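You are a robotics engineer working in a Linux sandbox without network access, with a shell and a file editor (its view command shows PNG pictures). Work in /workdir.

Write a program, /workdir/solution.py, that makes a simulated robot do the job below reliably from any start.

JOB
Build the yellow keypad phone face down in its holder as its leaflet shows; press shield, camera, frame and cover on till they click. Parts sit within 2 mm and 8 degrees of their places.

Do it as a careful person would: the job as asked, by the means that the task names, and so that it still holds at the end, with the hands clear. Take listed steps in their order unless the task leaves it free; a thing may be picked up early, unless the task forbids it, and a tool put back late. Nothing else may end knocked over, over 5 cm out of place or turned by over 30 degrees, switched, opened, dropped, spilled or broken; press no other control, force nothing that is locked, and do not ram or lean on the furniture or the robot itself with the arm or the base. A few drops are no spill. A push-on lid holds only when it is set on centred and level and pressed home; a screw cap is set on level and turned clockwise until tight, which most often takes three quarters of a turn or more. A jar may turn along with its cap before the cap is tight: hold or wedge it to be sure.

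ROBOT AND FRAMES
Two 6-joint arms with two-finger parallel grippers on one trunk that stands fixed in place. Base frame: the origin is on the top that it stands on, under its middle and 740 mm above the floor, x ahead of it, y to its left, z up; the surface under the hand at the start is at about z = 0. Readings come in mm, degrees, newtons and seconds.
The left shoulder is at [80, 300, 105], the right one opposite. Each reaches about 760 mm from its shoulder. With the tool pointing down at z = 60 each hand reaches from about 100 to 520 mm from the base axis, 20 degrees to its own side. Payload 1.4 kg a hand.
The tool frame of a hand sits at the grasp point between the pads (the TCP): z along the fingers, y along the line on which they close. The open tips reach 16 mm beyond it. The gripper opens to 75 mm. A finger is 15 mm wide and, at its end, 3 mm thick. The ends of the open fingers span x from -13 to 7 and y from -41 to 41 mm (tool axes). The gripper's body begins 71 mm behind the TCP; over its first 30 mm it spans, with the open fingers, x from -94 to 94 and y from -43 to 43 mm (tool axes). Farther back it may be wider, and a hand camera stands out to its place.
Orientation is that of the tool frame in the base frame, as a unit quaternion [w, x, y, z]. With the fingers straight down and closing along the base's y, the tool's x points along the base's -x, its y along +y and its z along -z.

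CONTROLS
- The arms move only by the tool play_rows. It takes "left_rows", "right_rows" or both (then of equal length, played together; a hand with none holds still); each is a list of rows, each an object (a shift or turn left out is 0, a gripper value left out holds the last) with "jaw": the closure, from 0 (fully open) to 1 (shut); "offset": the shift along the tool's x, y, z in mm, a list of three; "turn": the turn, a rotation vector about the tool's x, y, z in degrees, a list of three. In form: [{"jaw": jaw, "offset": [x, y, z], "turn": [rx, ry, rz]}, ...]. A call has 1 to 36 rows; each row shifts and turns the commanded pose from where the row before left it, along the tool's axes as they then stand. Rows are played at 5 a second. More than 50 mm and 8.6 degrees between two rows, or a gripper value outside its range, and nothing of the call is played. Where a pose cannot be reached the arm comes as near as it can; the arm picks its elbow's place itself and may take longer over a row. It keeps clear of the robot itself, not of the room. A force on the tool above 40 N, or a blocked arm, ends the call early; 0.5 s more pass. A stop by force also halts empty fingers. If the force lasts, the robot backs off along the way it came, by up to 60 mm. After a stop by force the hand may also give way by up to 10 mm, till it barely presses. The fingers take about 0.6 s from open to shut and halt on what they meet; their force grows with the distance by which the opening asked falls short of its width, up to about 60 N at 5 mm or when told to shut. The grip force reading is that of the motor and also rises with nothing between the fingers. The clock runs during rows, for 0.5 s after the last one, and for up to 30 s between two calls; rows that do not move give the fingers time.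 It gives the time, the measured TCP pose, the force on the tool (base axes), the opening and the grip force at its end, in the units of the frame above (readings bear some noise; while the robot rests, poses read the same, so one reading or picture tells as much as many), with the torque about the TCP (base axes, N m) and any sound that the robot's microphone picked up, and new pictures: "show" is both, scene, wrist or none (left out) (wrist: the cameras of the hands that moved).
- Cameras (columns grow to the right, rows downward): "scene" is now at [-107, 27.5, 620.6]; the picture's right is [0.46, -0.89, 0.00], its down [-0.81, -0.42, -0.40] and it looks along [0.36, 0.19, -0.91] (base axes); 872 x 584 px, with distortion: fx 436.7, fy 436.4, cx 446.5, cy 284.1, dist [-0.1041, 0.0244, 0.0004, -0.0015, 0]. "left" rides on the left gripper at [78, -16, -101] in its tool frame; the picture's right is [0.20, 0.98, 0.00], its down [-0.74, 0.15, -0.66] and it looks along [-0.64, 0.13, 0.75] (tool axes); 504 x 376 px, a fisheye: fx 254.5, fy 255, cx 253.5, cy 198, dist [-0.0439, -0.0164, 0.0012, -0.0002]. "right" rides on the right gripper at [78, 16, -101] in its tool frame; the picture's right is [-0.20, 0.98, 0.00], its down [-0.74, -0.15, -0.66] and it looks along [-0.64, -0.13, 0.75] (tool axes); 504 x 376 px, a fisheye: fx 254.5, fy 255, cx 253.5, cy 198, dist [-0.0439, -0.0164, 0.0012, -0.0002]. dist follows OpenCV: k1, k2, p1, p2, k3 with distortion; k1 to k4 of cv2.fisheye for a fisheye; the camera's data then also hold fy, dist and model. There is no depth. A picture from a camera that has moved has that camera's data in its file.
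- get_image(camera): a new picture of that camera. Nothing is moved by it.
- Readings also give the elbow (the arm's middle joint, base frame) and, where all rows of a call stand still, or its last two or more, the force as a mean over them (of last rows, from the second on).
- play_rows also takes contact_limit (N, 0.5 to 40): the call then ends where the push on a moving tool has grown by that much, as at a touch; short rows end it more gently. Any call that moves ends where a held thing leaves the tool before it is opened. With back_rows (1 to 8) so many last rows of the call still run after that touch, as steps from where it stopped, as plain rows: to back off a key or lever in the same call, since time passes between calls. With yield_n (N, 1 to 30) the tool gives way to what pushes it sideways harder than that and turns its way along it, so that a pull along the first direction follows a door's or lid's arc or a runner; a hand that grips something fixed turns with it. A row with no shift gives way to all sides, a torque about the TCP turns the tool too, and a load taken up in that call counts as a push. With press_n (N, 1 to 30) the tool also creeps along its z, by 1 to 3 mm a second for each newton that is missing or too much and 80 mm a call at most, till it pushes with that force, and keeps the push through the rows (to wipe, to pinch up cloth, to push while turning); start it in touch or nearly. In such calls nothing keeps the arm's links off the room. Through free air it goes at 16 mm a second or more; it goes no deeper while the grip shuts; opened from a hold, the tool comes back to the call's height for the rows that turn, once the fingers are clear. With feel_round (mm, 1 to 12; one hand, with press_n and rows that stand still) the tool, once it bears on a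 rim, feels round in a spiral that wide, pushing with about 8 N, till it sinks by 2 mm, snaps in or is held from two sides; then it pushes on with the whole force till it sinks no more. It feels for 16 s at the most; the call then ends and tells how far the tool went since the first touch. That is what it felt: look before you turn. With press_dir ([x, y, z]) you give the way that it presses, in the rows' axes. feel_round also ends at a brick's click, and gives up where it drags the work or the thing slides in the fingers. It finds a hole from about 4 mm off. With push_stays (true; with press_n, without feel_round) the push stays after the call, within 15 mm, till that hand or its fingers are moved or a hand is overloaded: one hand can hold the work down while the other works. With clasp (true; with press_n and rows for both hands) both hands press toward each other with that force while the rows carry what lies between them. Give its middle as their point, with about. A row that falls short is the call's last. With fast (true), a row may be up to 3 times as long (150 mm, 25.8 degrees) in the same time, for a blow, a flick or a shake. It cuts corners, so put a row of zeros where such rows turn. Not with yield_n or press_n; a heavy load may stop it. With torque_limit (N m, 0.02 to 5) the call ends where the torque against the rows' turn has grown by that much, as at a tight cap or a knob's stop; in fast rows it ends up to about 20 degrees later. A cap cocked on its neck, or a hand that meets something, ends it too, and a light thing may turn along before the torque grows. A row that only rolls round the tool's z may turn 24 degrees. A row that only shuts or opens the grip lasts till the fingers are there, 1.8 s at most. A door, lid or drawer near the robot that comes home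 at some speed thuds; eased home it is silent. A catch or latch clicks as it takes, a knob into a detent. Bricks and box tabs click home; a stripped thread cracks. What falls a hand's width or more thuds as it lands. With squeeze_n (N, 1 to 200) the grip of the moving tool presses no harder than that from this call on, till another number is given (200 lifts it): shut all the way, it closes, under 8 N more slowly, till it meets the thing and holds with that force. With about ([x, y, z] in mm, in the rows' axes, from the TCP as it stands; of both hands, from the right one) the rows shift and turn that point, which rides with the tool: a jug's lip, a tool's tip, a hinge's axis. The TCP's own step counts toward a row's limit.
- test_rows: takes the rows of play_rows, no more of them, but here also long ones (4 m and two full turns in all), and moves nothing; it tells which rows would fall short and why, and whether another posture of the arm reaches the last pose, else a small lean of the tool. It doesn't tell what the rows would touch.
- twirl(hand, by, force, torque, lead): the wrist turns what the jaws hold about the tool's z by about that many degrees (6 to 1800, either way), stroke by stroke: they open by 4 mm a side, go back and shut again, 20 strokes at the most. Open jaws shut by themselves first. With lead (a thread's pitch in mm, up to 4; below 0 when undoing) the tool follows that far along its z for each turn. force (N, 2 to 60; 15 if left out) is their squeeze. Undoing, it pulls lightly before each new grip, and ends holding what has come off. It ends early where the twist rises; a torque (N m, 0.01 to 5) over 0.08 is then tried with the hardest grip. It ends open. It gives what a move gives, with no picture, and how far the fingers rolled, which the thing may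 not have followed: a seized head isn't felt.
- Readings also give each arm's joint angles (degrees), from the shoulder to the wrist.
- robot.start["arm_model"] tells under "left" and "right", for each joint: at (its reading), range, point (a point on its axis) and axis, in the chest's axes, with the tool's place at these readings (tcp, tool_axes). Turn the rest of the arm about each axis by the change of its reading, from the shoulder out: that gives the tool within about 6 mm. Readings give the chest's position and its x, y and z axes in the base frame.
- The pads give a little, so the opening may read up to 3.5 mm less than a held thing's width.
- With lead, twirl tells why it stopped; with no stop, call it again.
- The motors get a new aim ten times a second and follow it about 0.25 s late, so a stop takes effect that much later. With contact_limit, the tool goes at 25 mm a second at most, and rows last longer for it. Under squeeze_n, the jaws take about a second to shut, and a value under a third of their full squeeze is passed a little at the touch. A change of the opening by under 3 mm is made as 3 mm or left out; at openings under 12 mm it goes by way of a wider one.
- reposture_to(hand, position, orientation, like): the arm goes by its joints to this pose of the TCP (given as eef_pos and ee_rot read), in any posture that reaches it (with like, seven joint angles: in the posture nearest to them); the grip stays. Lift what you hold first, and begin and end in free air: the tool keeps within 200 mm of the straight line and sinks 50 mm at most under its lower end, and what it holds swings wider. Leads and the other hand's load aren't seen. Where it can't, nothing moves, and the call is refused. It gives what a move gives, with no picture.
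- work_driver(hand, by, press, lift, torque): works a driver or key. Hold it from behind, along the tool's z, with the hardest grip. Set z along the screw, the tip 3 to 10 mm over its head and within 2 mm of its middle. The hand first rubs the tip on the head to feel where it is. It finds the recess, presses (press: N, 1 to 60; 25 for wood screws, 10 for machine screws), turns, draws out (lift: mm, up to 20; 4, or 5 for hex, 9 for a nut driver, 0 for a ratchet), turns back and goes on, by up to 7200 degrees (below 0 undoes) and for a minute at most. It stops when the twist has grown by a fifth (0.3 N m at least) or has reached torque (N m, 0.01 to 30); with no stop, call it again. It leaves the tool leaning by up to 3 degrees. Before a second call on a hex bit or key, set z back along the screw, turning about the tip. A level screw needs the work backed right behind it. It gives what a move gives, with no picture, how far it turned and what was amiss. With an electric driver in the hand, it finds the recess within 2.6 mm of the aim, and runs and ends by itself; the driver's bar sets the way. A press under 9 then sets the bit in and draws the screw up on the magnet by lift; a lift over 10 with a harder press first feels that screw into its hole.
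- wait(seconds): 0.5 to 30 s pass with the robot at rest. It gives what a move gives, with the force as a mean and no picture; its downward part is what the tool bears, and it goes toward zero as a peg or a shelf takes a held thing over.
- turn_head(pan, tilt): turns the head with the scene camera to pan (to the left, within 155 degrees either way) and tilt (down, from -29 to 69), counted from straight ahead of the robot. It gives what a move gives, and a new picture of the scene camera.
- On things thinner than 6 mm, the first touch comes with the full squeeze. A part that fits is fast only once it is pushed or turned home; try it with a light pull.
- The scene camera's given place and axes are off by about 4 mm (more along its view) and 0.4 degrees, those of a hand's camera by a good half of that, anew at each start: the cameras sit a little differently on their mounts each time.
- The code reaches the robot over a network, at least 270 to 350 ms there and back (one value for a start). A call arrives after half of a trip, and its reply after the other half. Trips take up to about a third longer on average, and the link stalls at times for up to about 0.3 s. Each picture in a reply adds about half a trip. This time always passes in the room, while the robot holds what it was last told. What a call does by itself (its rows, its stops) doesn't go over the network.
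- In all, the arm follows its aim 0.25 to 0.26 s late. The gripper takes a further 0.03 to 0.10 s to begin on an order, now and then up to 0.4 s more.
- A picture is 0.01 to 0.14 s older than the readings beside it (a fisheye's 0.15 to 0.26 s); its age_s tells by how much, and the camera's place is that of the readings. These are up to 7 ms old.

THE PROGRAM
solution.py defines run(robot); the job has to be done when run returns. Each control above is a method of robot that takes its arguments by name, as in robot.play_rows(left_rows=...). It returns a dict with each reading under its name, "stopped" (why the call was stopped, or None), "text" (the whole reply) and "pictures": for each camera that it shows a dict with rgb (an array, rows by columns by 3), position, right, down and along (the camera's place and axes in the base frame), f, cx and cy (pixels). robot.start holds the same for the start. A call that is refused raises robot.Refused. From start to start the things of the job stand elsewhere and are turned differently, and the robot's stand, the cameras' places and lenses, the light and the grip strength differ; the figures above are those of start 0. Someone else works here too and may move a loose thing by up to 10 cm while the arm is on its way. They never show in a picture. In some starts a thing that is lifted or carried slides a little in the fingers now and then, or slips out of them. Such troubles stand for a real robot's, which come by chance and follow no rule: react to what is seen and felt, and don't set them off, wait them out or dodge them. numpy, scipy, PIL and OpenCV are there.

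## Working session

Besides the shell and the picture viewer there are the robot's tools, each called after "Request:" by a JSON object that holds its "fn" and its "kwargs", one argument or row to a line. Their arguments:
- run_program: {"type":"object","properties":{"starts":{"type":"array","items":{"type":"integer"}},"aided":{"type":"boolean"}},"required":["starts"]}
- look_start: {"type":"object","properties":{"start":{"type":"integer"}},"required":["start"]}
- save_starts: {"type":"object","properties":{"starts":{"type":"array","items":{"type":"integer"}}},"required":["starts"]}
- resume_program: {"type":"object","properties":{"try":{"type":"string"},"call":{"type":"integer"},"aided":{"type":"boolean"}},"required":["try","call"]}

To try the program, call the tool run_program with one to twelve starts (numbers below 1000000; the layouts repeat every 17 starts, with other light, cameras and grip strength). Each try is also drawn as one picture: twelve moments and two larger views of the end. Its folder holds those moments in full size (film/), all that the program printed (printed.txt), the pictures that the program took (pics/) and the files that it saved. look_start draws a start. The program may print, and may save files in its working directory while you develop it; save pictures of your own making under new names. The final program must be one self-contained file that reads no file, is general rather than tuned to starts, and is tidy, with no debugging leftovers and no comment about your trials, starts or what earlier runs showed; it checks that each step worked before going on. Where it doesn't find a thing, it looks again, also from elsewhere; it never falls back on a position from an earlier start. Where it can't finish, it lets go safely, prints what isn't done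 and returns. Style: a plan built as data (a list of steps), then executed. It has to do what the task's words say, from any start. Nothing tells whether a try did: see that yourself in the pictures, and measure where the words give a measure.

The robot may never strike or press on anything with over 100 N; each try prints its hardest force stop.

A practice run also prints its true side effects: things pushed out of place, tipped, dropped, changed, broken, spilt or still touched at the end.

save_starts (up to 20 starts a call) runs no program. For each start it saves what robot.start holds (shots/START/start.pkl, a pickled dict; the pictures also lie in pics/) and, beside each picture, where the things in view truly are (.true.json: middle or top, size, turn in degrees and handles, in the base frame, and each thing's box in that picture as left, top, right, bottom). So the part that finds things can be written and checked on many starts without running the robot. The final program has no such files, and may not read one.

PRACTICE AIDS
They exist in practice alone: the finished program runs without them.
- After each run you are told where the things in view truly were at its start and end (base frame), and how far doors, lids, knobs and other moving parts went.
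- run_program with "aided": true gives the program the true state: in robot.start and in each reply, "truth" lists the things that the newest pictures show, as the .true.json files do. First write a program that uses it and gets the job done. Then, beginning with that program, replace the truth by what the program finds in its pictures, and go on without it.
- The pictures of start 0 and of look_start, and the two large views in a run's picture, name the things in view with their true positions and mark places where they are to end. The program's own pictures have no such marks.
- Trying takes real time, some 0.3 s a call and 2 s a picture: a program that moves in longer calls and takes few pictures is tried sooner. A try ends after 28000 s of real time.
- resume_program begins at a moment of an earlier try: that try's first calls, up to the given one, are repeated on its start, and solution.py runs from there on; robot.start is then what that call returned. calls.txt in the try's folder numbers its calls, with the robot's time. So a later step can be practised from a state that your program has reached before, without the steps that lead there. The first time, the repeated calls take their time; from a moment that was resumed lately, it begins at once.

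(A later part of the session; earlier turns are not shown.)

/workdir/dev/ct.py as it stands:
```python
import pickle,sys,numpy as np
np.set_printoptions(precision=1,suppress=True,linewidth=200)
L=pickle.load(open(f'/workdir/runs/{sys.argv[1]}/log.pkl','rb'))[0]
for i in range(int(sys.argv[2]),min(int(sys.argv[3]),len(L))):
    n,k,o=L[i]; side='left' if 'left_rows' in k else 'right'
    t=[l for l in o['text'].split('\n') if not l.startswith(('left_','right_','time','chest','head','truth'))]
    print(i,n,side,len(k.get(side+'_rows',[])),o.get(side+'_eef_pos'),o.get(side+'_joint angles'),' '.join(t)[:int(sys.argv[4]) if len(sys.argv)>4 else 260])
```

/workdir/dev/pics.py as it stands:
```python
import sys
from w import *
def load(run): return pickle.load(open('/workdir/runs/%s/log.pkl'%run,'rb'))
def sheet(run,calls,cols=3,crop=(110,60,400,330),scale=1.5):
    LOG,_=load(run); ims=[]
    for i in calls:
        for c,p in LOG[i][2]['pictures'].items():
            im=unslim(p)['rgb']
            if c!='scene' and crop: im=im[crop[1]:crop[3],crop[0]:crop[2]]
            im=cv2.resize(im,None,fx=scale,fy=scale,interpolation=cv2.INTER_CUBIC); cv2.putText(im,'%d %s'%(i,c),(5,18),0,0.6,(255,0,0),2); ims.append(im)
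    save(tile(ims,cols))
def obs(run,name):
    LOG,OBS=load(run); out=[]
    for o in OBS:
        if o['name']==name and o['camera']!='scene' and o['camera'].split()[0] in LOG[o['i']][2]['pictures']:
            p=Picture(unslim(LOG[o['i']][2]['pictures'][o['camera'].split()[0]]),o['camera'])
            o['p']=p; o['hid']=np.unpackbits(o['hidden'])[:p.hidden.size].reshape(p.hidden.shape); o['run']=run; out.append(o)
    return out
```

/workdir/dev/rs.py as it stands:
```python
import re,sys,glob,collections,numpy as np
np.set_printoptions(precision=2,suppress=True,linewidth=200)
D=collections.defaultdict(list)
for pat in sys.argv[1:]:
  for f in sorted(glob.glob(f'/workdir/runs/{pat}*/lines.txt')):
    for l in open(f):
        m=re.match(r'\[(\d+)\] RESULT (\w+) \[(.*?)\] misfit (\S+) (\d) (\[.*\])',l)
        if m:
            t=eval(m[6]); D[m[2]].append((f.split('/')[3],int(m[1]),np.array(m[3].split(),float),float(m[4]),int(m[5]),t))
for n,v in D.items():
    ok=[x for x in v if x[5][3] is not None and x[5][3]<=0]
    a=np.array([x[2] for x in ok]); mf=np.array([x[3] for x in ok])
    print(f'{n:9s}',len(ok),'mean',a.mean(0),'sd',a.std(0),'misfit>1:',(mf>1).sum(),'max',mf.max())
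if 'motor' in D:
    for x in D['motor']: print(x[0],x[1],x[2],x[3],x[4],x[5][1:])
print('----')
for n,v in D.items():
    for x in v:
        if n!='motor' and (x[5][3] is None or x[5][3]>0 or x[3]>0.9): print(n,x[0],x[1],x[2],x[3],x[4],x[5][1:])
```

```bash
cd /workdir/runs; for s in 47 48 54 55 56 57 59 60; do echo "#### $s"; grep -v "   see" 036_start$s/lines.txt | grep -E "TROUBLE|drag|PRESSED.*False" | grep -v "TROUBLE None" | cut -c1-200; done; cd ../dev; python rs.py 036
```

```text
#### 47
#### 48
#### 54
[119] TROUBLE the right arm stopped short: stopped in row 6 (right hand): the held thing left the tool; the commanded pose is now the measured one
#### 55
[122] TROUBLE the fingers did not close on the display
[408]   drag 2.00 [ 0.29 -1.17] [-1.06  1.45 -0.63] [-0.7, -3.4, 2.5]
[409]   drag 2.70 [ 0.29 -1.17] [-1.33  1.85 -0.87] [-1.4, -3.8, 2.6]
[410]   drag 3.40 [ 0.29 -1.17] [-2.51  4.24 -1.63] [-1.0, -3.9, 2.4]
#### 56
[245] TROUBLE the right arm stopped short: stopped in row 2 (right hand): the force on the tool passed its limit at 40 N (the readings are from after the stop); the commanded pose is now the measured 
#### 57
[166] TROUBLE the fingers do not get round the board
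[177] TROUBLE the fingers did not close on the board
[186] TROUBLE the board has shifted
[198] TROUBLE the right arm stopped short: stopped in row 6 (right hand): the held thing left the tool; the commanded pose is now the measured one
[210] TROUBLE the board has shifted
[295] TROUBLE the fingers do not get round the shield
[565] TROUBLE the left arm stopped short: stopped in row 13 (left hand): the held thing left the tool; the commanded pose is now the measured one
#### 59
[321] TROUBLE the fingers did not close on the sim
#### 60
shell     34 mean [ 0.04 -0.3   0.23 -0.04 -0.1  -0.06] sd [0.23 0.22 0.2  0.08 0.25 0.14] misfit>1: 0 max 0.57
earpiece  24 mean [ 0.12 -0.04  0.08  0.87 -0.17 -0.12] sd [0.19 0.21 0.15 4.53 0.82 0.65] misfit>1: 0 max 0.82
keypad    24 mean [ 0.11 -0.05  0.01 -0.03 -0.29 -0.06] sd [0.16 0.13 0.08 0.22 0.23 0.17] misfit>1: 0 max 0.55
display   24 mean [ 0.06 -0.04  0.17  0.13  0.02 -0.09] sd [0.13 0.2  0.07 0.19 0.14 0.14] misfit>1: 0 max 0.63
board     11 mean [ 0.31 -0.07 -0.29 -0.18  0.06  0.01] sd [0.2  0.27 0.3  0.09 0.67 0.08] misfit>1: 0 max 0.34
camera    11 mean [-0.1  -0.29  1.47 -1.56 -1.05 -1.97] sd [0.2  0.27 0.09 2.72 2.17 1.52] misfit>1: 0 max 0.33
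shield    11 mean [ 0.03  0.13  1.26 -0.23  0.02 -0.33] sd [0.23 0.28 0.09 0.48 0.3  0.66] misfit>1: 0 max 0.29
motor     18 mean [ 0.1  -0.12  0.17  0.22  0.15  0.39] sd [0.19 0.2  0.21 0.85 2.31 0.37] misfit>1: 0 max 0.66
lamp      21 mean [ 0.04  0.14  0.26  0.96 -0.42 -0.49] sd [0.25 0.35 0.14 1.83 2.55 0.86] misfit>1: 0 max 0.9
sim       20 mean [-0.1   0.02 -0.12  1.44  0.99 -0.15] sd [0.19 0.22 0.1  0.47 0.42 0.35] misfit>1: 0 max 0.45
speaker   20 mean [-0.07  0.03  0.04 -1.24  0.48  1.52] sd [0.22 0.22 0.18 0.93 0.31 0.67] misfit>1: 0 max 0.63
frame     10 mean [-0.05 -0.33  1.36 -0.12  0.14  0.02] sd [0.29 0.31 0.29 0.09 0.41 0.12] misfit>1: 0 max 0.46
battery   10 mean [ 0.11 -0.17  0.14 -0.01  0.06  0.22] sd [0.17 0.07 0.07 0.09 0.18 0.16] misfit>1: 0 max 0.35
cover     10 mean [ 0.01 -0.06  1.26  0.04  0.08 -0.05] sd [0.54 0.34 0.32 0.13 0.2  0.16] misfit>1: 0 max 0.46
036_start47 265 [ 0.59  0.18  0.61  3.83 -3.    0.46] 1.65 3 [[29.0, 35.0], -90.0, 4]
036_start47 280 [-0.01 -0.34 -0.02  0.91 -2.01  0.31] -0.19 3 [[29.0, 34.0], -90.0, 0]
036_start47 366 [ 0.02 -0.32  0.02  1.11 -1.37  0.22] -0.2 3 [[29.0, 34.0], -90.0, 0]
036_start48 268 [-0.04  0.06 -0.05 -0.34  3.48  0.59] -0.6 3 [[29.0, 34.0], -90.0, 0]
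036_start48 378 [0.24 0.   0.03 0.54 0.18 0.4 ] -0.53 3 [[29.0, 34.0], -90.0, 0]
036_start49 250 [-0.03 -0.51  0.09 -1.59  5.49  0.19] -0.09 3 [[29.0, 34.0], -90.0, 0]
036_start50 269 [ 0.01  0.21  0.72  0.28  0.9  -0.32] 0.42 3 [[29.0, 35.0], -90.0, 8]
036_start50 379 [-0.05  0.1   0.22  1.64 -1.27 -0.2 ] -0.27 3 [[29.0, 34.0], -90.0, 0]
036_start52 259 [ 0.45 -0.3   0.11 -1.12 -0.86  0.47] -0.25 3 [[29.0, 34.0], -90.0, 0]
036_start52 390 [ 0.08 -0.34  0.21  0.21  1.15  0.74] -0.3 3 [[29.0, 34.0], -90.0, 0]
036_start54 237 [ 0.31 -0.39  0.43 -2.92  1.29  0.34] 0.23 3 [[29.0, 35.0], -90.0, 3]
036_start54 326 [-0.03 -0.41 -0.04  0.58  3.49 -0.23] -0.11 3 [[29.0, 34.0], -91.0, 0]
036_start55 279 [ 0.16 -0.07  0.85  0.18 -1.2   0.35] 0.66 3 [[29.0, 34.0], -90.0, 0]
036_start55 437 [-0.18  0.    0.36  1.07 -1.13  0.51] -0.1 3 [[29.0, 34.0], -90.0, 0]
036_start56 304 [0.43 0.08 0.3  0.58 0.63 0.27] -0.06 3 [[29.0, 34.0], -90.0, 0]
036_start56 432 [ 0.56 -0.02  0.39  1.18 -4.76  0.39] 0.31 3 [[29.0, 34.0], -90.0, 0]
036_start57 344 [ 0.06 -0.61  0.65 -3.36 -1.58 -0.15] 0.68 3 [[29.0, 35.0], -90.0, 4]
036_start57 420 [ 0.04 -0.3   0.12 -0.01 -0.78  1.13] -0.44 3 [[29.0, 34.0], -90.0, 0]
036_start59 267 [ 0.04  0.05  0.03 -1.12  1.44  0.85] -0.64 3 [[29.0, 34.0], -90.0, 0]
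036_start59 371 [-0.06  0.01  0.07  0.07  1.58 -0.17] -0.66 3 [[29.0, 34.0], -90.0, 0]
036_start60 306 [ 0.13  0.08  0.24 -0.38 -1.01  0.99] -0.39 3 [[29.0, 34.0], -90.0, 0]
036_start60 439 [ 0.04  0.05  0.07  0.52 -0.28  0.24] -0.74 3 [[29.0, 34.0], -90.0, 0]
----
earpiece 036_start57 58 [-0.1  -0.98  0.87 -4.4  -0.42 -0.88] 2.9 3 [[24.0, 30.0], -90.0, 16]
lamp 036_start55 341 [-0.29  1.09  1.16  4.13 -4.6   1.53] 3.79 3 [[29.0, 35.0], -180.0, 15]
sim 036_start55 404 [ 1.17  0.29  0.18  2.93 -2.18 -0.47] 1.22 3 [[29.0, 31.0], -91.0, 4]
frame 036_start57 481 [-3.11  1.28  2.09 -0.49 -4.23 -1.  ] 1.91 3 [[25.0, 39.0], -91.0, 4]
```

```bash
cd /workdir/runs; for f in 0{19,2*,3*}_start*/lines.txt; do awk -v f=${f%/*} '/===== fit/{cur=$4} /left the tool/{print f, cur, $0; want=1} want&&/confirm/{print "      ", $0; want=0}' $f 2>/dev/null| cut -c1-175 | sed 's/TROUBLE the \(left\|right\) arm stopped short: stopped in//; s/: the held.*//'; done; echo; grep -v "   see\|scout" 036_start57/lines.txt | awk '/===== fit board/,/===== fit camera/' | cut -c1-200
```

```text
020_start0 sim [553]  row 3 (left hand)
       [559]  confirm sim 0.85 [485.06 -26.49  12.76  -0.43   1.83 -85.34] 1.71 3 [[483.0, -25.0, 13.0], [13.0, 14.0], -86.0, 0]
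020_start14 board [152]  row 7 (right hand)
       [157]  confirm board 0.73 [290.01  23.97   8.89  -5.86   6.76 -97.41] 7.90 3 [[289.0, 22.0, 11.0], [0.0, 22.0], -97.0, 9]
020_start14 motor [288]  row 5 (right hand)
       [294]  confirm motor 0.87 [ 380.74 -112.35   30.63    6.1    -3.83  -86.02] 6.54 3 [[379.0, -114.0, 32.0], [29.0, 36.0], -86.0, 7]
020_start2 earpiece [52]  row 4 (left hand)
       [57]  confirm earpiece 0.86 [252.48  -3.66  13.34  11.64   9.99  89.73] 13.81 3 [[254.0, -4.0, 15.0], [13.0, 17.0], -90.0, 0]
020_start8 shield [404]  row 4 (right hand)
       [410]  confirm shield 0.34 [ 242.27 -398.75   17.14    6.37   12.88    2.71] 14.37 3 [[266.0, -308.0, 12.0], [6.0, 18.0], 82.0, 152]
026_start14 display [109]  row 21 (left hand)
       [114]  confirm display 0.78 [262.32  33.82  12.96   9.5    0.39 141.66] 7.26 3 [[261.0, 32.0, 15.0], [10.0, 21.0], 142.0, 6]
026_start14 camera [179]  row 5 (right hand)
       [184]  confirm camera 0.60 [ 352.63 -279.89    5.93   -4.91  -29.56   31.18] 29.58 3 [[351.0, -281.0, 8.0], [6.0, 10.0], -150.0, 180]
026_start14 camera [270]  row 6 (right hand)
       [275]  confirm camera 0.60 [ 392.47 -116.21   31.07  -12.32  -23.22   -2.33] 26.28 3 [[391.0, -117.0, 33.0], [29.0, 37.0], -92.0, 23]
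028_start14 sim [345]  row 1 (right hand)
       [351]  confirm sim 0.90 [ 337.63 -133.62   30.3    -2.91   -4.67  -84.6 ] 5.02 3 [[337.0, -135.0, 30.0], [29.0, 32.0], -85.0, 4]
028_start2 sim [315]  row 6 (left hand)
       [321]  confirm sim 0.40 [480.29 -17.1   12.92   5.71   1.11 108.23] 4.99 3 [[479.0, -16.0, 13.0], [13.0, 14.0], 106.0, 180]
029_start24 sim [448]  row 5 (right hand)
       [453]  confirm sim 0.08 [431.56 -37.35   4.56  13.69 -32.22  92.36] 31.21 3 [[441.0, -164.0, 6.0], [6.0, 7.0], -11.0, 180]
029_start29 motor [240]  row 1 (right hand)
       [245]  confirm motor on its side 0.68 [ 377.61 -113.76   30.6     0.45    0.16  178.72] 0.30 3 [[377.0, -113.0, 33.0], [29.0, 38.0], 180.0, 90]
034_start33 display [138]  row 12 (right hand)
       [143]  confirm display 0.69 [ 429.74 -231.26   11.22   -3.22  -36.96  168.43] 24.79 3 [[430.0, -233.0, 13.0], [0.0, 25.0], 172.0, 25]
034_start35 keypad [81]  row 12 (right hand)
       [86]  confirm keypad 0.90 [314.86 -27.36  24.49   5.54   1.05 -90.4 ] 5.08 3 [[315.0, -27.0, 28.0], [22.0, 34.0], -90.0, 6]
036_start49 sim [302]  row 11 (right hand)
       [308]  confirm sim 0.36 [ 379.77 -138.59   32.34  -10.2    -8.29   87.77] 11.89 3 [[337.0, -136.0, 31.0], [29.0, 32.0], -145.0, 174]
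036_start51 keypad [73]  row 9 (left hand)
       [79]  confirm keypad 0.89 [310.29 168.69  25.26  -7.3    0.97 -89.99] 6.63 3 [[310.0, 168.0, 28.0], [21.0, 35.0], -90.0, 7]
036_start51 board [141]  row 9 (left hand)
       [153]  confirm board 0.55 [351.92 219.44  16.7  -28.68 -29.33 -80.16] 37.60 3 [[350.0, 219.0, 17.0], [0.0, 35.0], -83.0, 38]
036_start54 board [119]  row 6 (right hand)
       [124]  confirm board 0.72 [375.49   3.19  13.09  -0.07  -0.33 -89.99] 0.30 3 [[376.0, 3.0, 15.0], [13.0, 16.0], -90.0, 0]
036_start57 board [198]  row 6 (right hand)
       [205]  confirm board 0.62 [418.74  48.05  11.55   3.64   2.1  -90.13] 3.78 3 [[418.0, 49.0, 15.0], [13.0, 16.0], -92.0, 0]
036_start57 cover [565]  row 13 (left hand)
       [571]  confirm cover 0.69 [367.86 -90.63  26.31 -24.15 -18.53 -87.35] 27.51 3 [[368.0, -94.0, 30.0], [9.0, 50.0], -88.0, 28]

[143] ===== fit board
[156]  confirm board 0.61 [419.8   47.24   9.42   5.02   3.36 -89.28] 5.45 3 [[418.0, 47.0, 15.0], [13.0, 16.0], -92.0, 0]
[159]  confirm board 0.61 [418.49  43.66  10.56   4.59   2.44 -89.55] 4.68 3 [[418.0, 47.0, 15.0], [13.0, 16.0], -92.0, 0]
[159]  FOUND board housing rack [418.71  43.83  13.09   4.68   2.29 -89.54] [[418.0, 47.0, 15.0], [13.0, 16.0], -92.0, 0]
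[159] right board kind (0, 90, 1) hold [  0.     3.71   1.85  19.61 -19.61  88.44] open 60 clear 3.56 to shell [ 0.   -0.1   6.15  0.    0.    0.  ] tip 0.00 cost 37.38
[166] TROUBLE the fingers do not get round the board
[169]  confirm board 0.63 [417.86  55.17  12.34   0.18  -0.49 -91.5 ] 0.46 1 [[418.0, 47.0, 15.0], [13.0, 16.0], -92.0, 0]
[169]  FOUND board housing rack [417.83  55.17  13.08   0.    -0.01 -91.51] [[418.0, 47.0, 15.0], [13.0, 16.0], -92.0, 0]
[169] right board kind (0, 90, 0) hold [  0.     2.59   0.84  15.69 -15.69  89.  ] open 60 clear 5.59 to shell [ 0.   -0.1   6.15  0.    0.    0.  ] tip 0.00 cost 64.91
[176]   pick err [ 0.44  0.53  0.75 -0.06  0.01 -0.  ]
[177] TROUBLE the fingers did not close on the board
[184]  confirm board 0.61 [418.4   45.2   11.81   4.09   1.83 -89.95] 4.03 3 [[418.0, 48.0, 15.0], [13.0, 16.0], -92.0, 0]
[184]  FOUND board housing rack [418.27  45.01  14.29   4.08   1.83 -89.95] [[418.0, 48.0, 15.0], [13.0, 16.0], -92.0, 0]
[184] right board kind (0, 90, 1) hold [  0.     2.88   0.85  19.61 -19.61  88.44] open 60 clear 4.12 to shell [ 0.   -0.1   6.15  0.    0.    0.  ] tip 0.00 cost 57.94
[186] TROUBLE the board has shifted
[188] right board kind (0, 90, 1) hold [  0.     3.49   1.82  27.41 -27.41  86.94] open 60 clear 5.75 to shell [ 0.   -0.1   6.15  0.    0.    0.  ] tip 0.00 cost 67.25
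[196]   pick err [-0.69  0.09 -0.67 -0.38 -0.25  0.07]
[198] TROUBLE the right arm stopped short: stopped in row 6 (right hand): the held thing left the tool; the commanded pose is now the measured one
[205]  confirm board 0.62 [418.74  48.05  11.55   3.64   2.1  -90.13] 3.78 3 [[418.0, 49.0, 15.0], [13.0, 16.0], -92.0, 0]
[208]  confirm board 0.60 [417.75  48.3   13.5    3.43   1.36 -90.41] 3.32 3 [[418.0, 49.0, 15.0], [13.0, 16.0], -92.0, 0]
[208]  FOUND board housing rack [417.72  48.22  14.9    3.42   1.37 -90.41] [[418.0, 49.0, 15.0], [13.0, 16.0], -92.0, 0]
[208] right board kind (0, 90, 1) hold [  0.     2.88   0.85  19.61 -19.61  88.44] open 60 clear 5.02 to shell [ 0.   -0.1   6.15  0.    0.    0.  ] tip 0.00 cost 60.56
[210] TROUBLE the board has shifted
[212] right board kind (0, 90, 1) hold [  0.     3.49   1.82  27.41 -27.41  86.94] open 60 clear 5.82 to shell [ 0.   -0.1   6.15  0.    0.    0.  ] tip 0.00 cost 67.35
[216]   pick err [-0.64 -0.45 -0.36 -0.14 -0.03  0.08]
[218]   in hand [-1.07  0.02  0.33 -0.1   0.12  0.08] 47.00
[219]   in hand [-1.05  0.03  0.25 -0.08  0.1   0.1 ] 47.00
[224]   lined [-1.14  1.    8.33  0.82  0.86  0.02] 3
[225]   down  [ 0.45 -0.37 -0.37 -0.49 -0.22 -0.14] [ 0.33 -1.24] True [-2.5, -0.6, 2.0] [[344.0, -130.0, 30.0], [28.0, 31.0], -90.0, 0]
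[227]   lined [-0.76  0.71  6.89  0.67  0.65 -0.07] 1
[228]   down  [ 0.06 -0.43 -0.71 -0.63 -0.15  0.12] [-0.15 -2.08] True [-1.8, -1.8, 1.7] [[344.0, -130.0, 30.0], [28.0, 31.0], -90.0, 0]
[235]   lined [-0.68  1.55  7.22  0.97  0.22 -0.01] 6
[236]   down  [-0.26  0.85  1.67  0.14 -0.51  0.03] [-0.26  0.85] True [-3.2, -1.5, 2.1] [[346.0, -130.0, 32.0], [30.0, 34.0], -90.0, 1]
[238]   lined [-0.77  0.21  7.72  0.79  0.15  0.13] 1
[239]   down  [ 0.27 -0.53 -0.28 -0.32 -0.79  0.07] [ 0.18 -1.21] True [-1.1, -1.7, 1.2] [[344.0, -130.0, 30.0], [28.0, 32.0], -90.0, 1]
[248]   lined [ 0.15  0.85  6.95  0.95 -0.58 -0.13] 7
[249]   down  [ 0.27  0.14 -0.16  0.03 -1.25 -0.09] [ 0.21 -0.27] True [-0.9, -1.2, 1.3] [[345.0, -130.0, 30.0], [28.0, 32.0], -90.0, 1]
[255] RESULT board [ 0.63  0.14  0.02 -0.22 -0.14 -0.04] misfit 0.23 3 [[345.0, -130.0, 29.0], [28.0, 31.0], -90.0, 0]
[255]   propped board 0
[255] ===== fit camera
```

```bash
cd /workdir/runs; grep -v "   see\|scout" 036_start56/lines.txt | awk '/^\[23[0-9]\]|^\[24[0-9]\]|^\[25[0-9]\]|^\[22[0-9]\]/' | cut -c1-220; cd ../dev; python ct.py 036_start56 243 246 | cut -c1-260; cat look.py
```

```text
[220]   pick err [ 0.74  0.16 -0.55  0.27 -0.12  0.02]
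[222]   in hand [ 0.57  0.   -0.47 -0.   -0.36  0.  ] 8.00
[223]   in hand [ 0.57 -0.   -0.49  0.   -0.4   0.  ] 8.00
[230]   lined [ 1.45  0.65  7.3   0.41 -0.73  0.39] 5
[231]   down  [ 0.    0.31  0.84 -0.04 -0.05  0.5 ] [0.   0.31] True [-0.7, -1.1, 3.3] [[398.0, -81.0, 33.0], [31.0, 35.0], 0.0, 1]
[237] RESULT camera [-0.12 -0.14  1.44 -2.2   0.28 -2.17] misfit -0.05 3 [[398.0, -81.0, 32.0], [30.0, 34.0], 0.0, 0]
[237]   propped camera 0
[237] ===== press camera
[240]   touch camera [-0.57  0.08  0.11 -0.2   0.08  0.36] [0.2, -0.5, 3.3]
[241]   press 8 [-0.99 -0.3  -1.52 -0.4   0.28  0.26] [-0.6, 0.8, 8.4] []
[242]   press 14 [-1.44 -0.55 -3.53 -0.5   0.54  0.18] [-1.7, 0.6, 13.8] []
[243]   press 20 [-1.41 -0.13 -4.81 -0.75  0.9   0.17] [-1.5, 0.0, 21.4] []
[244]   press 26 [-3.51 -0.93 -8.05 -1.02  1.41  0.2 ] [-0.7, -0.8, 26.0] []
[245] TROUBLE the right arm stopped short: stopped in row 2 (right hand): the force on the tool passed its limit at 40 N (the readings are from after the stop); the commanded pose is now the measured one
[247] ===== fit shield
[250]  confirm shield 0.73 [ 252.26 -270.64    5.88   -0.57    0.34   86.5 ] 0.60 3 [[252.0, -270.0, 8.0], [6.0, 10.0], 86.0, 0]
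[255]  confirm shield 0.77 [ 252.01 -270.69    6.26    0.15   -0.12   86.4 ] 0.18 3 [[252.0, -270.0, 8.0], [6.0, 10.0], 86.0, 0]
[255]   way shield 0.83 [0.76 0.74 1.04] [22937.16 16498.86 14465.63]
[255]  FOUND shield small rack [ 251.98 -270.67    6.19    0.     -0.     86.4 ] [[252.0, -270.0, 8.0], [6.0, 10.0], 86.0, 0]
[256] right shield kind (0, 270, 0) hold [ -0.   -0.9   0.9  -0.   -0.  -90. ] open 38 clear 0.90 to board [  7.   33.2   1.2   0.    0.  180. ] tip 0.00 cost 17.41
[259]   feel shield 0.34
[259]   pick err [-0.03 -1.14 -0.84 -0.21  0.42 -0.05]
243 play_rows right 5 [397.7, -72.1, 48.1] [33.5, 30.2, 0.0, 82.9, 55.3, 89.7, 3.4] right joints allow a turn about the tool's z of: [120.0, -120.0]
244 play_rows right 5 [395.7, -72.8, 44.8] [33.6, 30.4, 0.0, 83.3, 55.2, 89.6, 3.4] right joints allow a turn about the tool's z of: [120.0, -120.0]
245 play_rows right 5 [398.1, -72.0, 50.7] [33.5, 30.3, 0.0, 82.1, 56.0, 89.6, 3.4] right joints allow a turn about the tool's z of: [120.0, -120.0] heard: snap stops so far: 1, the hardest at 40 N stopped in row 2 (right hand): the force on the tool passed it
from pics import *
def around(run,calls,point,size=110,scale=2.8,cols=5):
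    LOG,OBS=load(run); ims=[]
    for i in calls:
        for cam,p in LOG[i][2]['pictures'].items():
            P=Picture(unslim(p),cam); u=P.project(carry(inv(P.read),point)); im=unslim(p)['rgb']
            if 20<u[0]<im.shape[1]-20 and 20<u[1]<im.shape[0]-20:
                im=cv2.resize(cv2.getRectSubPix(im,(size,size),tuple(map(float,u))),None,fx=scale,fy=scale,interpolation=cv2.INTER_CUBIC); cv2.putText(im,'%d %s'%(i,cam),(5,18),0,0.6,(255,0,0),2); ims.append(im)
    save(tile(ims[:15],cols))
if __name__=='__main__': around(sys.argv[1],eval(sys.argv[2]),eval(sys.argv[3]),*map(eval,sys.argv[4:]))
```

```bash
cd /workdir/dev; cat > sl.py <<'EOF'
import re,glob,numpy as np
np.set_printoptions(precision=2,suppress=True,linewidth=200)
from collections import defaultdict,Counter
D=defaultdict(list); C=Counter(); L=Counter()
for f in sorted(glob.glob('/workdir/runs/0[23]*/lines.txt')):
    run=f.split('/')[-2]; name=None; first=None
    if run<'026': continue
    for l in open(f):
        m=re.match(r'\[\d+\] (left|right) (\w+).* kind',l)
        if m: name=m[2]; first=None
        m=re.match(r'\[(\d+)\]\s+in hand \[(.*?)\] (\S+)',l)
        if m:
            v=np.array(m[2].split(),float)
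            if first is None: first=v; C[name]+=1
            else:
                d=v-first; D[name].append(d)
                if np.abs(d[:3]).max()>0.9 or np.abs(d[3:]).max()>3: print(run,m[1],name,first,d,m[3])
        if 'left the tool' in l: L[name]+=1; print('   LOST',run,name,first)
print(C,L)
EOF
python sl.py; python ct.py 036_start51 138 142 | cut -c1-330;  python ct.py 036_start49 299 303 | cut -c1-330
```

```text
   LOST 026_start14 display [-0.65 -0.11 -0.81  0.06 -1.27 -0.17]
   LOST 026_start14 camera [-0.79  0.    0.23 -0.   -0.46 -0.01]
   LOST 026_start14 camera None
   LOST 028_start14 sim [ 0.75  0.01 -0.31  0.02 -0.06 -0.06]
   LOST 028_start2 sim None
   LOST 029_start24 sim [ 0.18  0.02  0.45  0.1  -0.29 -0.13]
029_start26 443 cover [ 0.05 -0.02 -0.39  0.08 -0.13  0.02] [ 1.36 -0.01  3.36  0.02 -0.37  0.04] 55.10
   LOST 029_start29 motor [-1.04  0.    0.62 -0.   -0.17  0.  ]
029_start29 317 sim [-0.16  0.    0.85  0.   -0.11 -0.  ] [-3.15  0.02 -1.36  0.04 -1.09 -0.09] 24.40
   LOST 034_start33 display [ 0.03  0.02 -0.57 -0.01 -0.56  0.15]
   LOST 034_start35 keypad [-0.06 -0.03  0.66 -0.03 -0.75 -0.04]
034_start42 464 cover [-0.42  0.02  0.13  0.12 -0.42  0.01] [ 0.51 -0.01  3.   -0.21  0.43  0.01] 55.10
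035_start1 89 board [ 0.28 -0.02  0.17  0.06  0.11  0.2 ] [-1.19  0.05 -0.43 -0.05 -0.67 -0.23] 24.30
035_start1 90 board [ 0.28 -0.02  0.17  0.06  0.11  0.2 ] [-1.1   0.06 -0.57 -0.02 -0.54 -0.28] 24.30
035_start1 148 board [ 0.28 -0.02  0.17  0.06  0.11  0.2 ] [-0.92  0.04  0.21 -0.07  0.02 -0.22] 6.10
035_start13 172 board [-0.05 -0.02  0.05  0.08  0.09  0.15] [ 1.64 -0.01  0.3  -0.06  0.87 -0.13] 14.00
035_start13 173 board [-0.05 -0.02  0.05  0.08  0.09  0.15] [ 1.61 -0.03  0.22 -0.04  0.84 -0.12] 14.00
035_start3 87 board [ 1.04  0.02  0.7  -0.13 -0.12 -0.07] [-1.13 -0.02 -0.85  0.13 -0.29  0.11] 14.40
035_start3 88 board [ 1.04  0.02  0.7  -0.13 -0.12 -0.07] [-1.15  0.   -0.99  0.13 -0.36  0.09] 14.40
035_start4 192 board [ 0.79 -0.    0.47 -0.37 -0.03  0.31] [-0.92  0.04 -1.25  0.27  0.31 -0.25] 21.10
035_start4 193 board [ 0.79 -0.    0.47 -0.37 -0.03  0.31] [-0.89  0.06 -1.29  0.23  0.34 -0.21] 21.10
035_start7 163 board [ 0.18 -0.03  0.15 -0.11 -0.05  0.19] [-0.41  0.07 -1.26  0.04  0.22 -0.14] 21.10
035_start7 164 board [ 0.18 -0.03  0.15 -0.11 -0.05  0.19] [-0.38  0.09 -1.36  0.02  0.35 -0.12] 21.10
035_start9 132 board [-0.89 -0.03  0.05  0.12  0.21  0.05] [ 2.03  0.05  0.16 -0.14 -0.46 -0.08] 5.90
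035_start9 133 board [-0.89 -0.03  0.05  0.12  0.21  0.05] [ 2.06  0.08  0.18 -0.17 -0.71 -0.12] 5.90
035_start9 189 board [-0.89 -0.03  0.05  0.12  0.21  0.05] [ 1.38  0.05  0.65 -0.12 -0.36 -0.06] 21.10
035_start9 190 board [-0.89 -0.03  0.05  0.12  0.21  0.05] [ 1.37  0.07  0.6  -0.15 -0.34  0.  ] 21.10
   LOST 036_start49 sim [-0.05  0.    0.6   0.03 -0.07 -0.04]
   LOST 036_start51 keypad [ 0.26  0.01 -0.31  0.07 -0.04  0.01]
   LOST 036_start51 board [-0.29 -0.04  0.98  0.09 -0.27  0.37]
   LOST 036_start54 board [-0.52 -0.01  0.1   0.03 -0.23  0.09]
   LOST 036_start57 board None
   LOST 036_start57 cover [-0.87 -0.02 -1.17 -0.03  0.31  0.03]
Counter({'display': 53, 'motor': 48, 'shell': 46, 'lamp': 45, 'board': 44, 'keypad': 40, 'earpiece': 38, 'camera': 38, 'frame': 38, 'cover': 38, 'shield': 37, 'sim': 33, 'speaker': 32, 'battery': 27}) Counter({'sim': 4, 'board': 3, 'display': 2, 'camera': 2, 'keypad': 2, 'motor': 1, 'cover': 1})
138 play_rows left 4 [269.6, 363.8, 28.2] [-16.0, -1.2, 0.0, 127.9, 49.5, 90.9, -1.7] left joints allow a turn about the tool's z of: [120.0, -130.0]
139 play_rows left 2 [269.8, 364.3, 29.2] [-16.0, -1.2, 0.0, 127.7, 49.7, 90.9, -1.8] left joints allow a turn about the tool's z of: [120.0, -130.0]
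140 play_rows left 6 [268.8, 363.7, 51.8] [-15.9, -2.7, 0.0, 123.7, 55.7, 90.9, -1.7] left joints allow a turn about the tool's z of: [120.0, -130.0]
141 play_rows left 12 [346.6, 167.1, 66.9] [22.5, 15.9, 0.0, 99.2, 60.9, 90.8, 20.6] left joints allow a turn about the tool's z of: [140.0, -100.0] stopped in row 9 (left hand): the held thing left the tool; the commanded pose is now the measured one
299 play_rows right 2 [492.0, -310.5, 27.7] [-0.6, 38.8, 0.0, 73.8, 57.6, 92.1, 0.6] right joints allow a turn about the tool's z of: [120.0, -120.0]
300 play_rows right 2 [492.0, -310.6, 27.8] [-0.7, 38.8, 0.0, 73.8, 57.6, 92.1, 0.6] right joints allow a turn about the tool's z of: [120.0, -120.0]
301 play_rows right 6 [491.1, -310.3, 47.6] [-0.6, 38.7, 0.0, 69.4, 62.8, 92.1, 0.6] right joints allow a turn about the tool's z of: [120.0, -120.0]
302 play_rows right 12 [333.2, -132.6, 61.2] [30.9, 12.9, 0.0, 103.8, 55.4, 96.6, 30.6] right joints allow a turn about the tool's z of: [90.0, -160.0] stopped in row 11 (right hand): the held thing left the tool; the commanded pose is now the measured one
```

```bash
cd /workdir/dev; grep -E "stock" ../runs/036_start57/lines.txt | cut -c1-250; awk '/^\[(15[3-9]|16[0-6])\]/' ../runs/036_start57/lines.txt | cut -c1-150 | head -70; python look.py 036_start57 "list(range(12,16))+list(range(154,167))" "(418,47,14)" 260 1.2
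```

```text
[7] ===== take_stock
[9] stock {'shell': np.float32(0.68), 'board': np.float32(0.09), 'frame': np.float32(0.06), 'cover': np.float32(0.11)}
[12] stock {'earpiece': np.float32(0.86), 'keypad': np.float32(0.96), 'display': np.float32(0.07), 'camera': np.float32(0.87), 'shield': np.float32(0.06), 'motor': np.float32(0.86), 'lamp': 0.0, 'sim': np.float32(0.88), 'speaker': np.float32(0.94), '
[153]    see holder m 0.17 l 0.08309245 v 0.60 s 4.23 [-3.08  2.41 -1.56  0.34  0.21  0.12]
[153]    see housing rack m 0.48 l 0.50857097 v 0.73 s 7.70 [ 1.86  2.39 -3.71 -0.9   0.91  0.05]
[153]    see small rack m 0.05 l -0.0113737 v 0.73 s 0.65 [ 0.28 -0.32 -0.06  0.12 -0.02 -0.07]
[153]  scout [460.    57.28   0.  ] 0 board [('oard', 0.69, [420.0, 44.0, 5.0]), ('oard', 0.69, [420.0, 44.0, 6.0])]
[153]  scout [460.    57.28   0.  ] 0 shield [('ield', 0.17, [570.0, 39.0, 1.0]), ('ield', 0.08, [482.0, 90.0, 7.0])]
[153]  scout [460.    57.28   0.  ] 0 lamp [('lamp', 0.65, [409.0, 9.0, 4.0]), ('lamp', 0.65, [410.0, 7.0, 1.0])]
[153]  scout [460.    57.28   0.  ] 0 frame [('rame', 0.8, [418.0, 131.0, 12.0]), ('rame', 0.79, [419.0, 131.0, 10.0])]
[153]  scout [460.    57.28   0.  ] 0 cover [('over', 0.0, [368.0, 3.0, -0.0]), ('over', 0.0, [368.0, 4.0, 3.0])]
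[154]    see holder m 0.26 l 0.15323696 v 0.96 s 4.53 [-2.92  0.62 -2.81 -0.27  0.58  0.18]
[154]    see housing rack m 0.47 l 0.5390073 v 0.82 s 7.40 [ 0.64  1.53 -0.9  -0.68  1.47  0.01]
[154]    see small rack m 0.10 l 0.017550085 v 0.70 s 0.46 [-0.42  0.02  0.06  0.08 -0.02 -0.02]
[155]    see holder m 0.36 l 0.30640826 v 0.55 s 3.82 [ 2.28 -0.04 -2.22 -0.6   0.23  0.42]
[155]    see housing rack m 0.47 l 0.32843274 v 0.97 s 8.16 [ 1.47  1.11  0.69 -0.84  0.68  0.2 ]
[155]    see small rack m 0.04 l 0.012049652 v 0.43 s 0.39 [-0.01 -0.08 -0.22 -0.01  0.04 -0.01]
[156]    see holder m 0.09 l 0.038261756 v 0.56 s 1.59 [ 1.79  0.59  0.16 -0.05 -0.02  0.26]
[156]    see housing rack m 0.60 l 0.5291211 v 0.65 s 7.58 [ 0.05  2.41 -2.64  0.19  1.34  0.85]
[156]    see small rack m 0.18 l 0.14264226 v 0.65 s 0.98 [-0.79 -1.31 -0.02 -0.15  0.03 -0.15]
[156]  confirm board 0.61 [419.8   47.24   9.42   5.02   3.36 -89.28] 5.45 3 [[418.0, 47.0, 15.0], [13.0, 16.0], -92.0, 0]
[157]    see holder m -0.01 l 0.033332717 v 0.67 s 1.25 [ 0.96 -0.57 -0.43  0.02  0.08 -0.04]
[157]    see housing rack m 0.36 l 0.26134112 v 0.72 s 5.87 [ 1.27  1.07 -2.94 -0.02  0.48  0.67]
[157]    see small rack m 0.14 l 0.0142696565 v 0.44 s 1.55 [-0.02 -0.93 -1.85 -0.06  0.19 -0.08]
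[158]    see holder m 0.37 l 0.13247335 v 0.38 s 4.08 [ 2.7  -1.71 -1.55 -0.1   0.19  0.01]
[158]    see housing rack m 0.33 l 0.17136875 v 0.87 s 7.05 [ 2.46  1.28  0.22 -0.57  0.09  0.02]
[158]    see small rack m 0.26 l 0.12350692 v 0.17 s 1.44 [-0.85 -0.01  0.95  0.16  0.03 -0.  ]
[159]    see holder m 0.09 l -0.039842427 v 0.43 s 0.46 [ 0.47  0.05 -0.05 -0.03  0.04  0.05]
[159]    see housing rack m 0.46 l 0.43863878 v 0.62 s 5.17 [-0.87  0.9  -0.85  0.14  1.18  0.3 ]
[159]  confirm board 0.61 [418.49  43.66  10.56   4.59   2.44 -89.55] 4.68 3 [[418.0, 47.0, 15.0], [13.0, 16.0], -92.0, 0]
[159]  FOUND board housing rack [418.71  43.83  13.09   4.68   2.29 -89.54] [[418.0, 47.0, 15.0], [13.0, 16.0], -92.0, 0]
[159] right board kind (0, 90, 1) hold [  0.     3.71   1.85  19.61 -19.61  88.44] open 60 clear 3.56 to shell [ 0.   -0.1   6.15  0.    0.    0.  ] t
[161]    see housing rack m 0.38 l 0.18099707 v 0.78 s 2.14 [ 1.05  0.5   0.13 -0.13 -0.15 -0.11]
[161]    see board m 0.52 l 0.027350942 v 1.00 s 3.42 [-2.37 -0.94 -0.71 -1.37 -2.76 -1.5 ]
[162]    see housing rack m 0.39 l 0.1902787 v 0.74 s 1.87 [ 0.67  0.01  0.38 -0.15 -0.08 -0.07]
[162]    see board m 0.48 l 0.035821345 v 1.00 s 0.82 [ 0.1  -0.28  0.44 -0.15 -0.01 -0.01]
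[163]    see housing rack m 0.38 l 0.27751926 v 0.72 s 0.72 [ 0.    0.35 -0.05 -0.04 -0.05 -0.03]
[163]    see board m 0.47 l 0.028898401 v 1.00 s 1.15 [-0.29 -0.32  0.4  -0.08 -0.07  0.04]
[164]    see housing rack m 0.37 l 0.22005834 v 0.72 s 1.55 [ 0.45  0.32  0.18 -0.07 -0.06 -0.07]
[164]    see board m 0.46 l 0.028988408 v 1.00 s 0.56 [ 0.06 -0.04  0.13 -0.02 -0.07  0.03]
[165]    see housing rack m 0.38 l 0.19843754 v 0.72 s 0.91 [ 0.11  0.32  0.16 -0.02 -0.03 -0.03]
[165]    see board m 0.47 l 0.030055417 v 1.00 s 0.76 [-0.09 -0.11  0.25 -0.06 -0.08  0.02]
[166]    see housing rack m 0.39 l 0.19549866 v 0.72 s 2.72 [ 0.26 -1.1  -0.31 -0.22 -0.15  0.05]
[166]    see board m 0.47 l 0.035152715 v 1.00 s 1.14 [-0.07 -0.6   0.24  0.03 -0.01  0.04]
[166] TROUBLE the fingers do not get round the board
```

View /workdir/tmp/a.png

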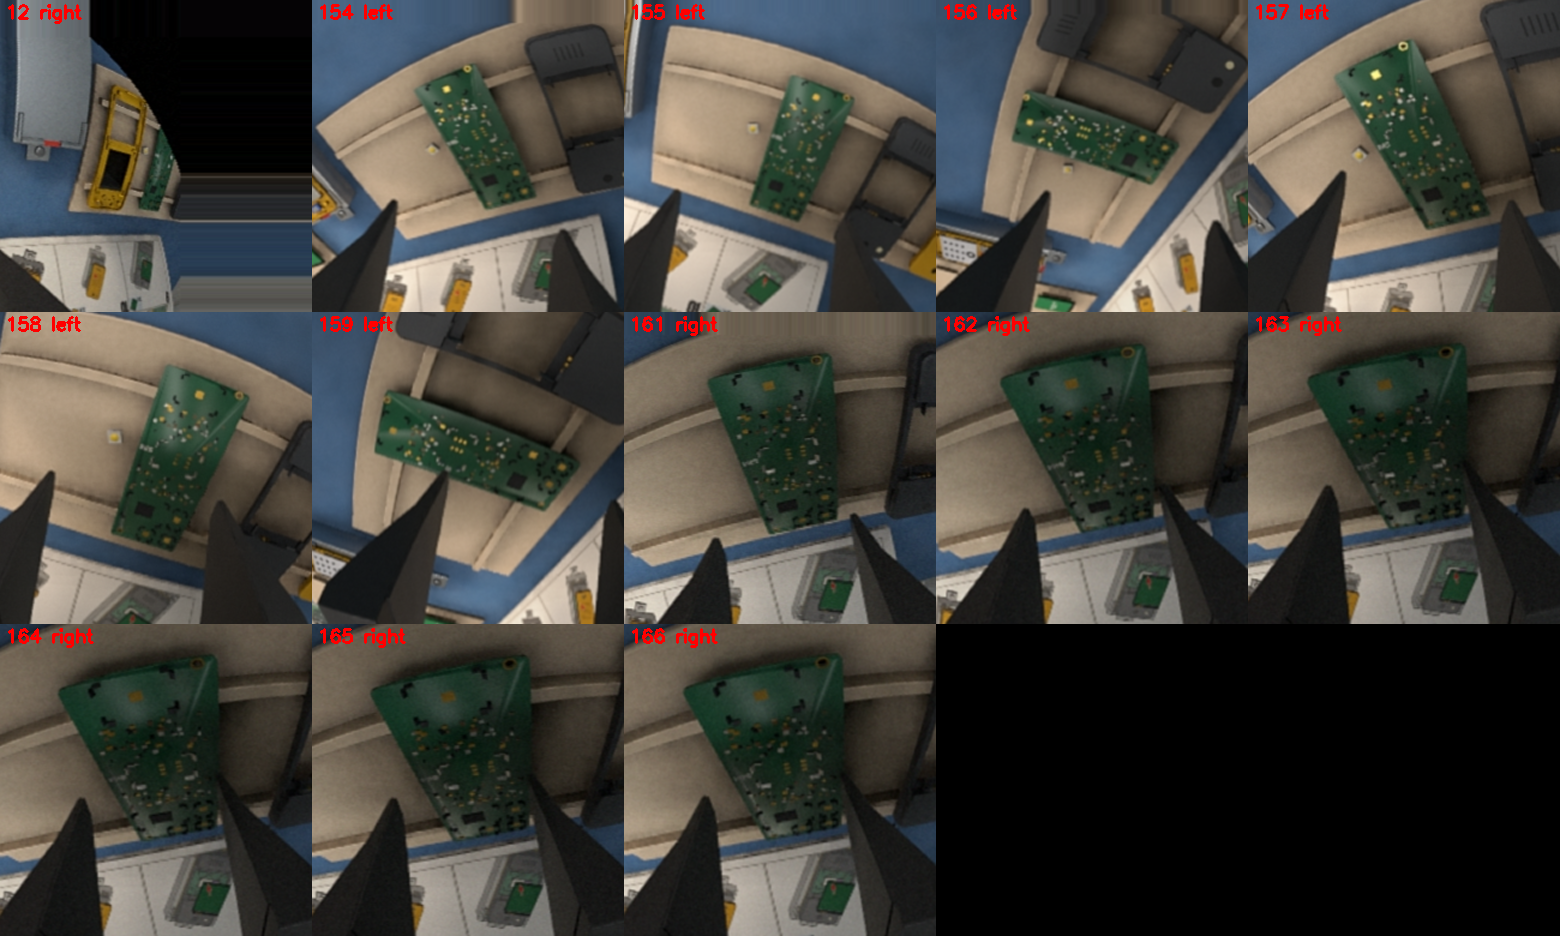

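```bash
cd /workdir/dev; head -62 ../runs/036_start57/lines.txt | cut -c1-170; grep -h "stock {'shell" ../runs/03[46]*/lines.txt ../runs/02[6-9]*/lines.txt| sed 's/np.float32//g' | cut -c1-100 | awk '{print}' | sort -t: -k3 | head -12
```

```text
[0] ===== survey
[7]    see holder m 0.82 l 0.70126814 v 1.00 s 1.37 [ 2.1  -1.82  5.56 -0.18 -0.25  0.26]
[7]    see housing rack m 0.80 l 0.85399544 v 1.00 s 1.34 [ 1.    0.78  0.4   0.31  0.16 -1.37]
[7]    see small rack m 0.68 l 0.8167027 v 1.00 s 0.40 [ 2.49  1.02 -0.32  0.03  0.05 -0.44]
[7] ===== take_stock
[8]    see holder m 0.61 l 0.5402652 v 0.82 s 5.59 [-28.56 -16.84   8.22  -2.53  -1.02  -5.08]
[8]    see housing rack m 0.75 l 0.77566135 v 0.85 s 19.28 [9.51 3.54 0.59 0.39 3.78 0.38]
[8]    see small rack m -0.01 l -0.042547032 v 0.67 s 0.84 [-0.41 -0.3   0.48 -0.12  0.1   0.03]
[8]    see shell m 0.81 l 0.68380785 v 1.00 s 11.01 [ 11.04   5.52 -10.04   0.36   1.2    0.22]
[8]    see board m 0.61 l 0.040704414 v 1.00 s 2.25 [ 1.16  2.86  0.08 -0.65  0.32 -1.11]
[8]    see frame m 0.72 l 0.016726498 v 0.93 s 2.24 [ 1.22 -0.45 -0.31  0.38 -0.13  0.71]
[8]    see cover m 0.75 l 0.113508716 v 0.38 s 3.15 [ 1.24  0.66 -1.46  0.19 -0.17  0.6 ]
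[9]    see holder m 0.17 l -0.084852435 v 0.31 s 0.92 [ 0.81 -1.35  0.97 -0.03 -0.14 -0.12]
[9]    see housing rack m 0.36 l 0.22900356 v 0.96 s 8.04 [ 6.65 -3.56 -4.44 -0.58  0.93  0.73]
[9]    see shell m 0.48 l -0.0006282334 v 0.94 s 4.20 [-0.64 -8.45 -2.29 -0.24  0.17 -0.13]
[9]    see board m 0.60 l 0.08700451 v 1.00 s 4.56 [ 0.95 -0.47 -2.95 -0.64 -0.1   0.51]
[9]    see frame m 0.69 l 0.06486902 v 0.98 s 1.91 [ 0.81  0.94 -1.43 -0.28  0.05 -0.31]
[9]    see cover m 0.44 l 0.08130893 v 1.00 s 5.03 [-0.11  2.02  2.08 -0.    0.3  -0.11]
[9] stock {'shell': np.float32(0.68), 'board': np.float32(0.09), 'frame': np.float32(0.06), 'cover': np.float32(0.11)}
[11]    see holder m 0.77 l 0.65290606 v 0.72 s 4.65 [10.35 -1.85  0.92 -1.23  1.25 -2.35]
[11]    see housing rack m 0.69 l 0.74116564 v 0.76 s 4.60 [-0.41 -1.76  5.63  0.74  1.14  0.34]
[11]    see small rack m 0.68 l 0.8568837 v 0.95 s 4.28 [ 0.49 -0.18  2.51  0.58 -0.75 -0.25]
[11]    see earpiece m 0.92 l 0.8622669 v 1.00 s 0.74 [-0.24 -0.15 -0.23  0.02 -0.   -0.01]
[11]    see keypad m 0.93 l 0.9595206 v 1.00 s 0.62 [-0.16 -0.03 -0.34  0.03 -0.05 -0.2 ]
[11]    see display m 0.56 l 0.012083201 v 1.00 s 0.11 [-0.02  0.04  0.01 -0.   -0.    0.  ]
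[11]    see camera m 0.97 l 0.8734611 v 1.00 s 0.27 [-0.09  0.04 -0.1  -0.    0.   -0.02]
[11]    see shield m 0.65 l 0.05519285 v 1.00 s 1.28 [ 0.54 -0.08  0.   -0.01  0.01  0.29]
[11]    see motor m 0.91 l 0.7425939 v 1.00 s 0.26 [ 0.04  0.   -0.15 -0.01  0.01 -0.02]
[11]    see lamp m 0.39 l -0.026775785 v 1.00 s 0.31 [ 0.12  0.02  0.03 -0.    0.    0.02]
[11]    see sim m 0.91 l 0.83940727 v 1.00 s 1.42 [-0.12  0.41  0.42  0.03 -0.05  0.01]
[11]    see speaker m 0.96 l 0.8830922 v 1.00 s 0.51 [-0.04  0.29 -0.07 -0.02 -0.   -0.09]
[11]    see battery m 0.95 l 0.8355174 v 1.00 s 0.85 [-0.19  0.65 -0.49 -0.1  -0.02 -0.01]
[12]    see holder m 0.74 l 0.5722484 v 0.51 s 5.65 [ 6.67  1.66  0.1   0.33 -0.15 -0.22]
[12]    see housing rack m 0.80 l 0.7358108 v 0.54 s 2.10 [ 0.82 -0.7   1.22 -0.11  0.32 -0.01]
[12]    see small rack m 0.65 l 0.8024406 v 0.61 s 2.53 [ 0.67 -0.62 -0.41  0.04 -0.12 -0.14]
[12]    see display m 0.57 l 0.07436957 v 0.97 s 0.06 [-0.01 -0.02  0.02  0.   -0.   -0.02]
[12]    see camera m 0.97 l 0.8507741 v 1.00 s 0.50 [-0.08  0.14 -0.11 -0.    0.   -0.  ]
[12]    see motor m 0.96 l 0.8557557 v 1.00 s 0.64 [-0.13 -0.1  -0.22  0.    0.01 -0.05]
[12]    see lamp m 0.38 l -0.03041038 v 1.00 s 0.17 [ 0.06  0.04  0.01 -0.    0.   -0.01]
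[12]    see sim m 0.91 l 0.8776208 v 1.00 s 1.09 [ 0.17 -0.14 -0.42 -0.05  0.01  0.17]
[12]    see speaker m 0.97 l 0.944507 v 1.00 s 0.56 [ 0.07 -0.06 -0.24 -0.02  0.01 -0.13]
[12]    see battery m 0.96 l 0.8253109 v 1.00 s 1.04 [ 0.17 -0.06 -0.27 -0.08  0.03 -0.01]
[12] stock {'earpiece': np.float32(0.86), 'keypad': np.float32(0.96), 'display': np.float32(0.07), 'camera': np.float32(0.87), 'shield': np.float32(0.06), 'motor': np.flo
[12] ===== gauge_fingers
[13]    see small rack m 0.82 l 0.672898 v 0.50 s 1.72 [-0.93 -0.01 -0.17  0.2  -0.01  0.05]
[13]    see battery m 0.94 l 0.77574533 v 1.00 s 1.41 [-0.04 -0.49  0.73  0.19  0.03  0.07]
[14]    see small rack m 0.81 l 0.6556806 v 0.49 s 1.54 [ 0.34 -0.23  0.37  0.12 -0.12 -0.07]
[14]    see battery m 0.94 l 0.7886789 v 0.86 s 0.88 [ 0.04 -0.06  0.37  0.1  -0.   -0.06]
[15]    see small rack m 0.80 l 0.6077818 v 0.46 s 2.01 [ 0.69  0.09 -0.82 -0.03 -0.11 -0.07]
[15]    see battery m 0.94 l 0.7951257 v 0.81 s 1.68 [ 0.23 -0.23 -0.31  0.01  0.09 -0.05]
[15]   touch battery [0.35 0.73 0.12 0.22 0.13 0.06] [-2.5, -0.4, 2.6]
[15]   feel battery 0.12
[17]    see holder m 0.81 l 0.5215354 v 0.70 s 2.23 [ 0.05  0.47  1.27  0.25  0.18 -0.26]
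[18]    see holder m 0.78 l 0.5394718 v 0.72 s 1.99 [ 0.29  0.53 -0.53  0.24  0.22 -0.06]
[19]    see holder m 0.78 l 0.5178992 v 0.70 s 1.69 [-0.01 -0.02 -0.48  0.17  0.22 -0.11]
[19]   touch holder [-0.07  1.28  0.04 -0.15  0.25 -0.13] [-0.9, -0.5, 3.5]
[19]   feel holder 0.04
[20] TROUBLE None
[22] ===== fit shell
[22] right shell kind (0, 90, 0) hold [  0.     0.87   3.31  11.77 -11.77  89.44] open 68 clear 8.62 to holder [ 0.  0. 22.  0.  0.  0.] tip 0.00 cost 26.84
[23]    see housing rack m 0.67 l 0.6147307 v 0.73 s 1.30 [-0.94 -0.57 -0.27 -0.07  0.12  0.16]
[23]    see shell m 0.81 l 0.70775056 v 1.00 s 1.54 [-0.48 -0.03 -0.46  0.12  0.16  0.2 ]
[9] stock {'shell': (0.68), 'board': (0.09), 'frame': (0.06), 'cover': (0.11)}
[9] stock {'shell': (0.75), 'board': (0.67), 'frame': (0.71), 'cover': (0.8)}
[9] stock {'shell': (0.77), 'board': (0.67), 'frame': (0.74), 'cover': (0.81)}
[9] stock {'shell': (0.8), 'board': (0.67), 'frame': (0.77), 'cover': (0.8)}
[9] stock {'shell': (0.78), 'board': (0.68), 'frame': (0.7), 'cover': (0.8)}
[9] stock {'shell': (0.8), 'board': (0.68), 'frame': (0.75), 'cover': (0.79)}
[9] stock {'shell': (0.79), 'board': (0.68), 'frame': (0.76), 'cover': (0.83)}
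[9] stock {'shell': (0.77), 'board': (0.68), 'frame': (0.77), 'cover': (0.84)}
[9] stock {'shell': (0.78), 'board': (0.68), 'frame': (0.79), 'cover': (0.79)}
[9] stock {'shell': (0.79), 'board': (0.68), 'frame': (0.79), 'cover': (0.8)}
[9] stock {'shell': (0.77), 'board': (0.68), 'frame': (0.81), 'cover': (0.81)}
[9] stock {'shell': (0.78), 'board': (0.68), 'frame': (0.83), 'cover': (0.84)}
```

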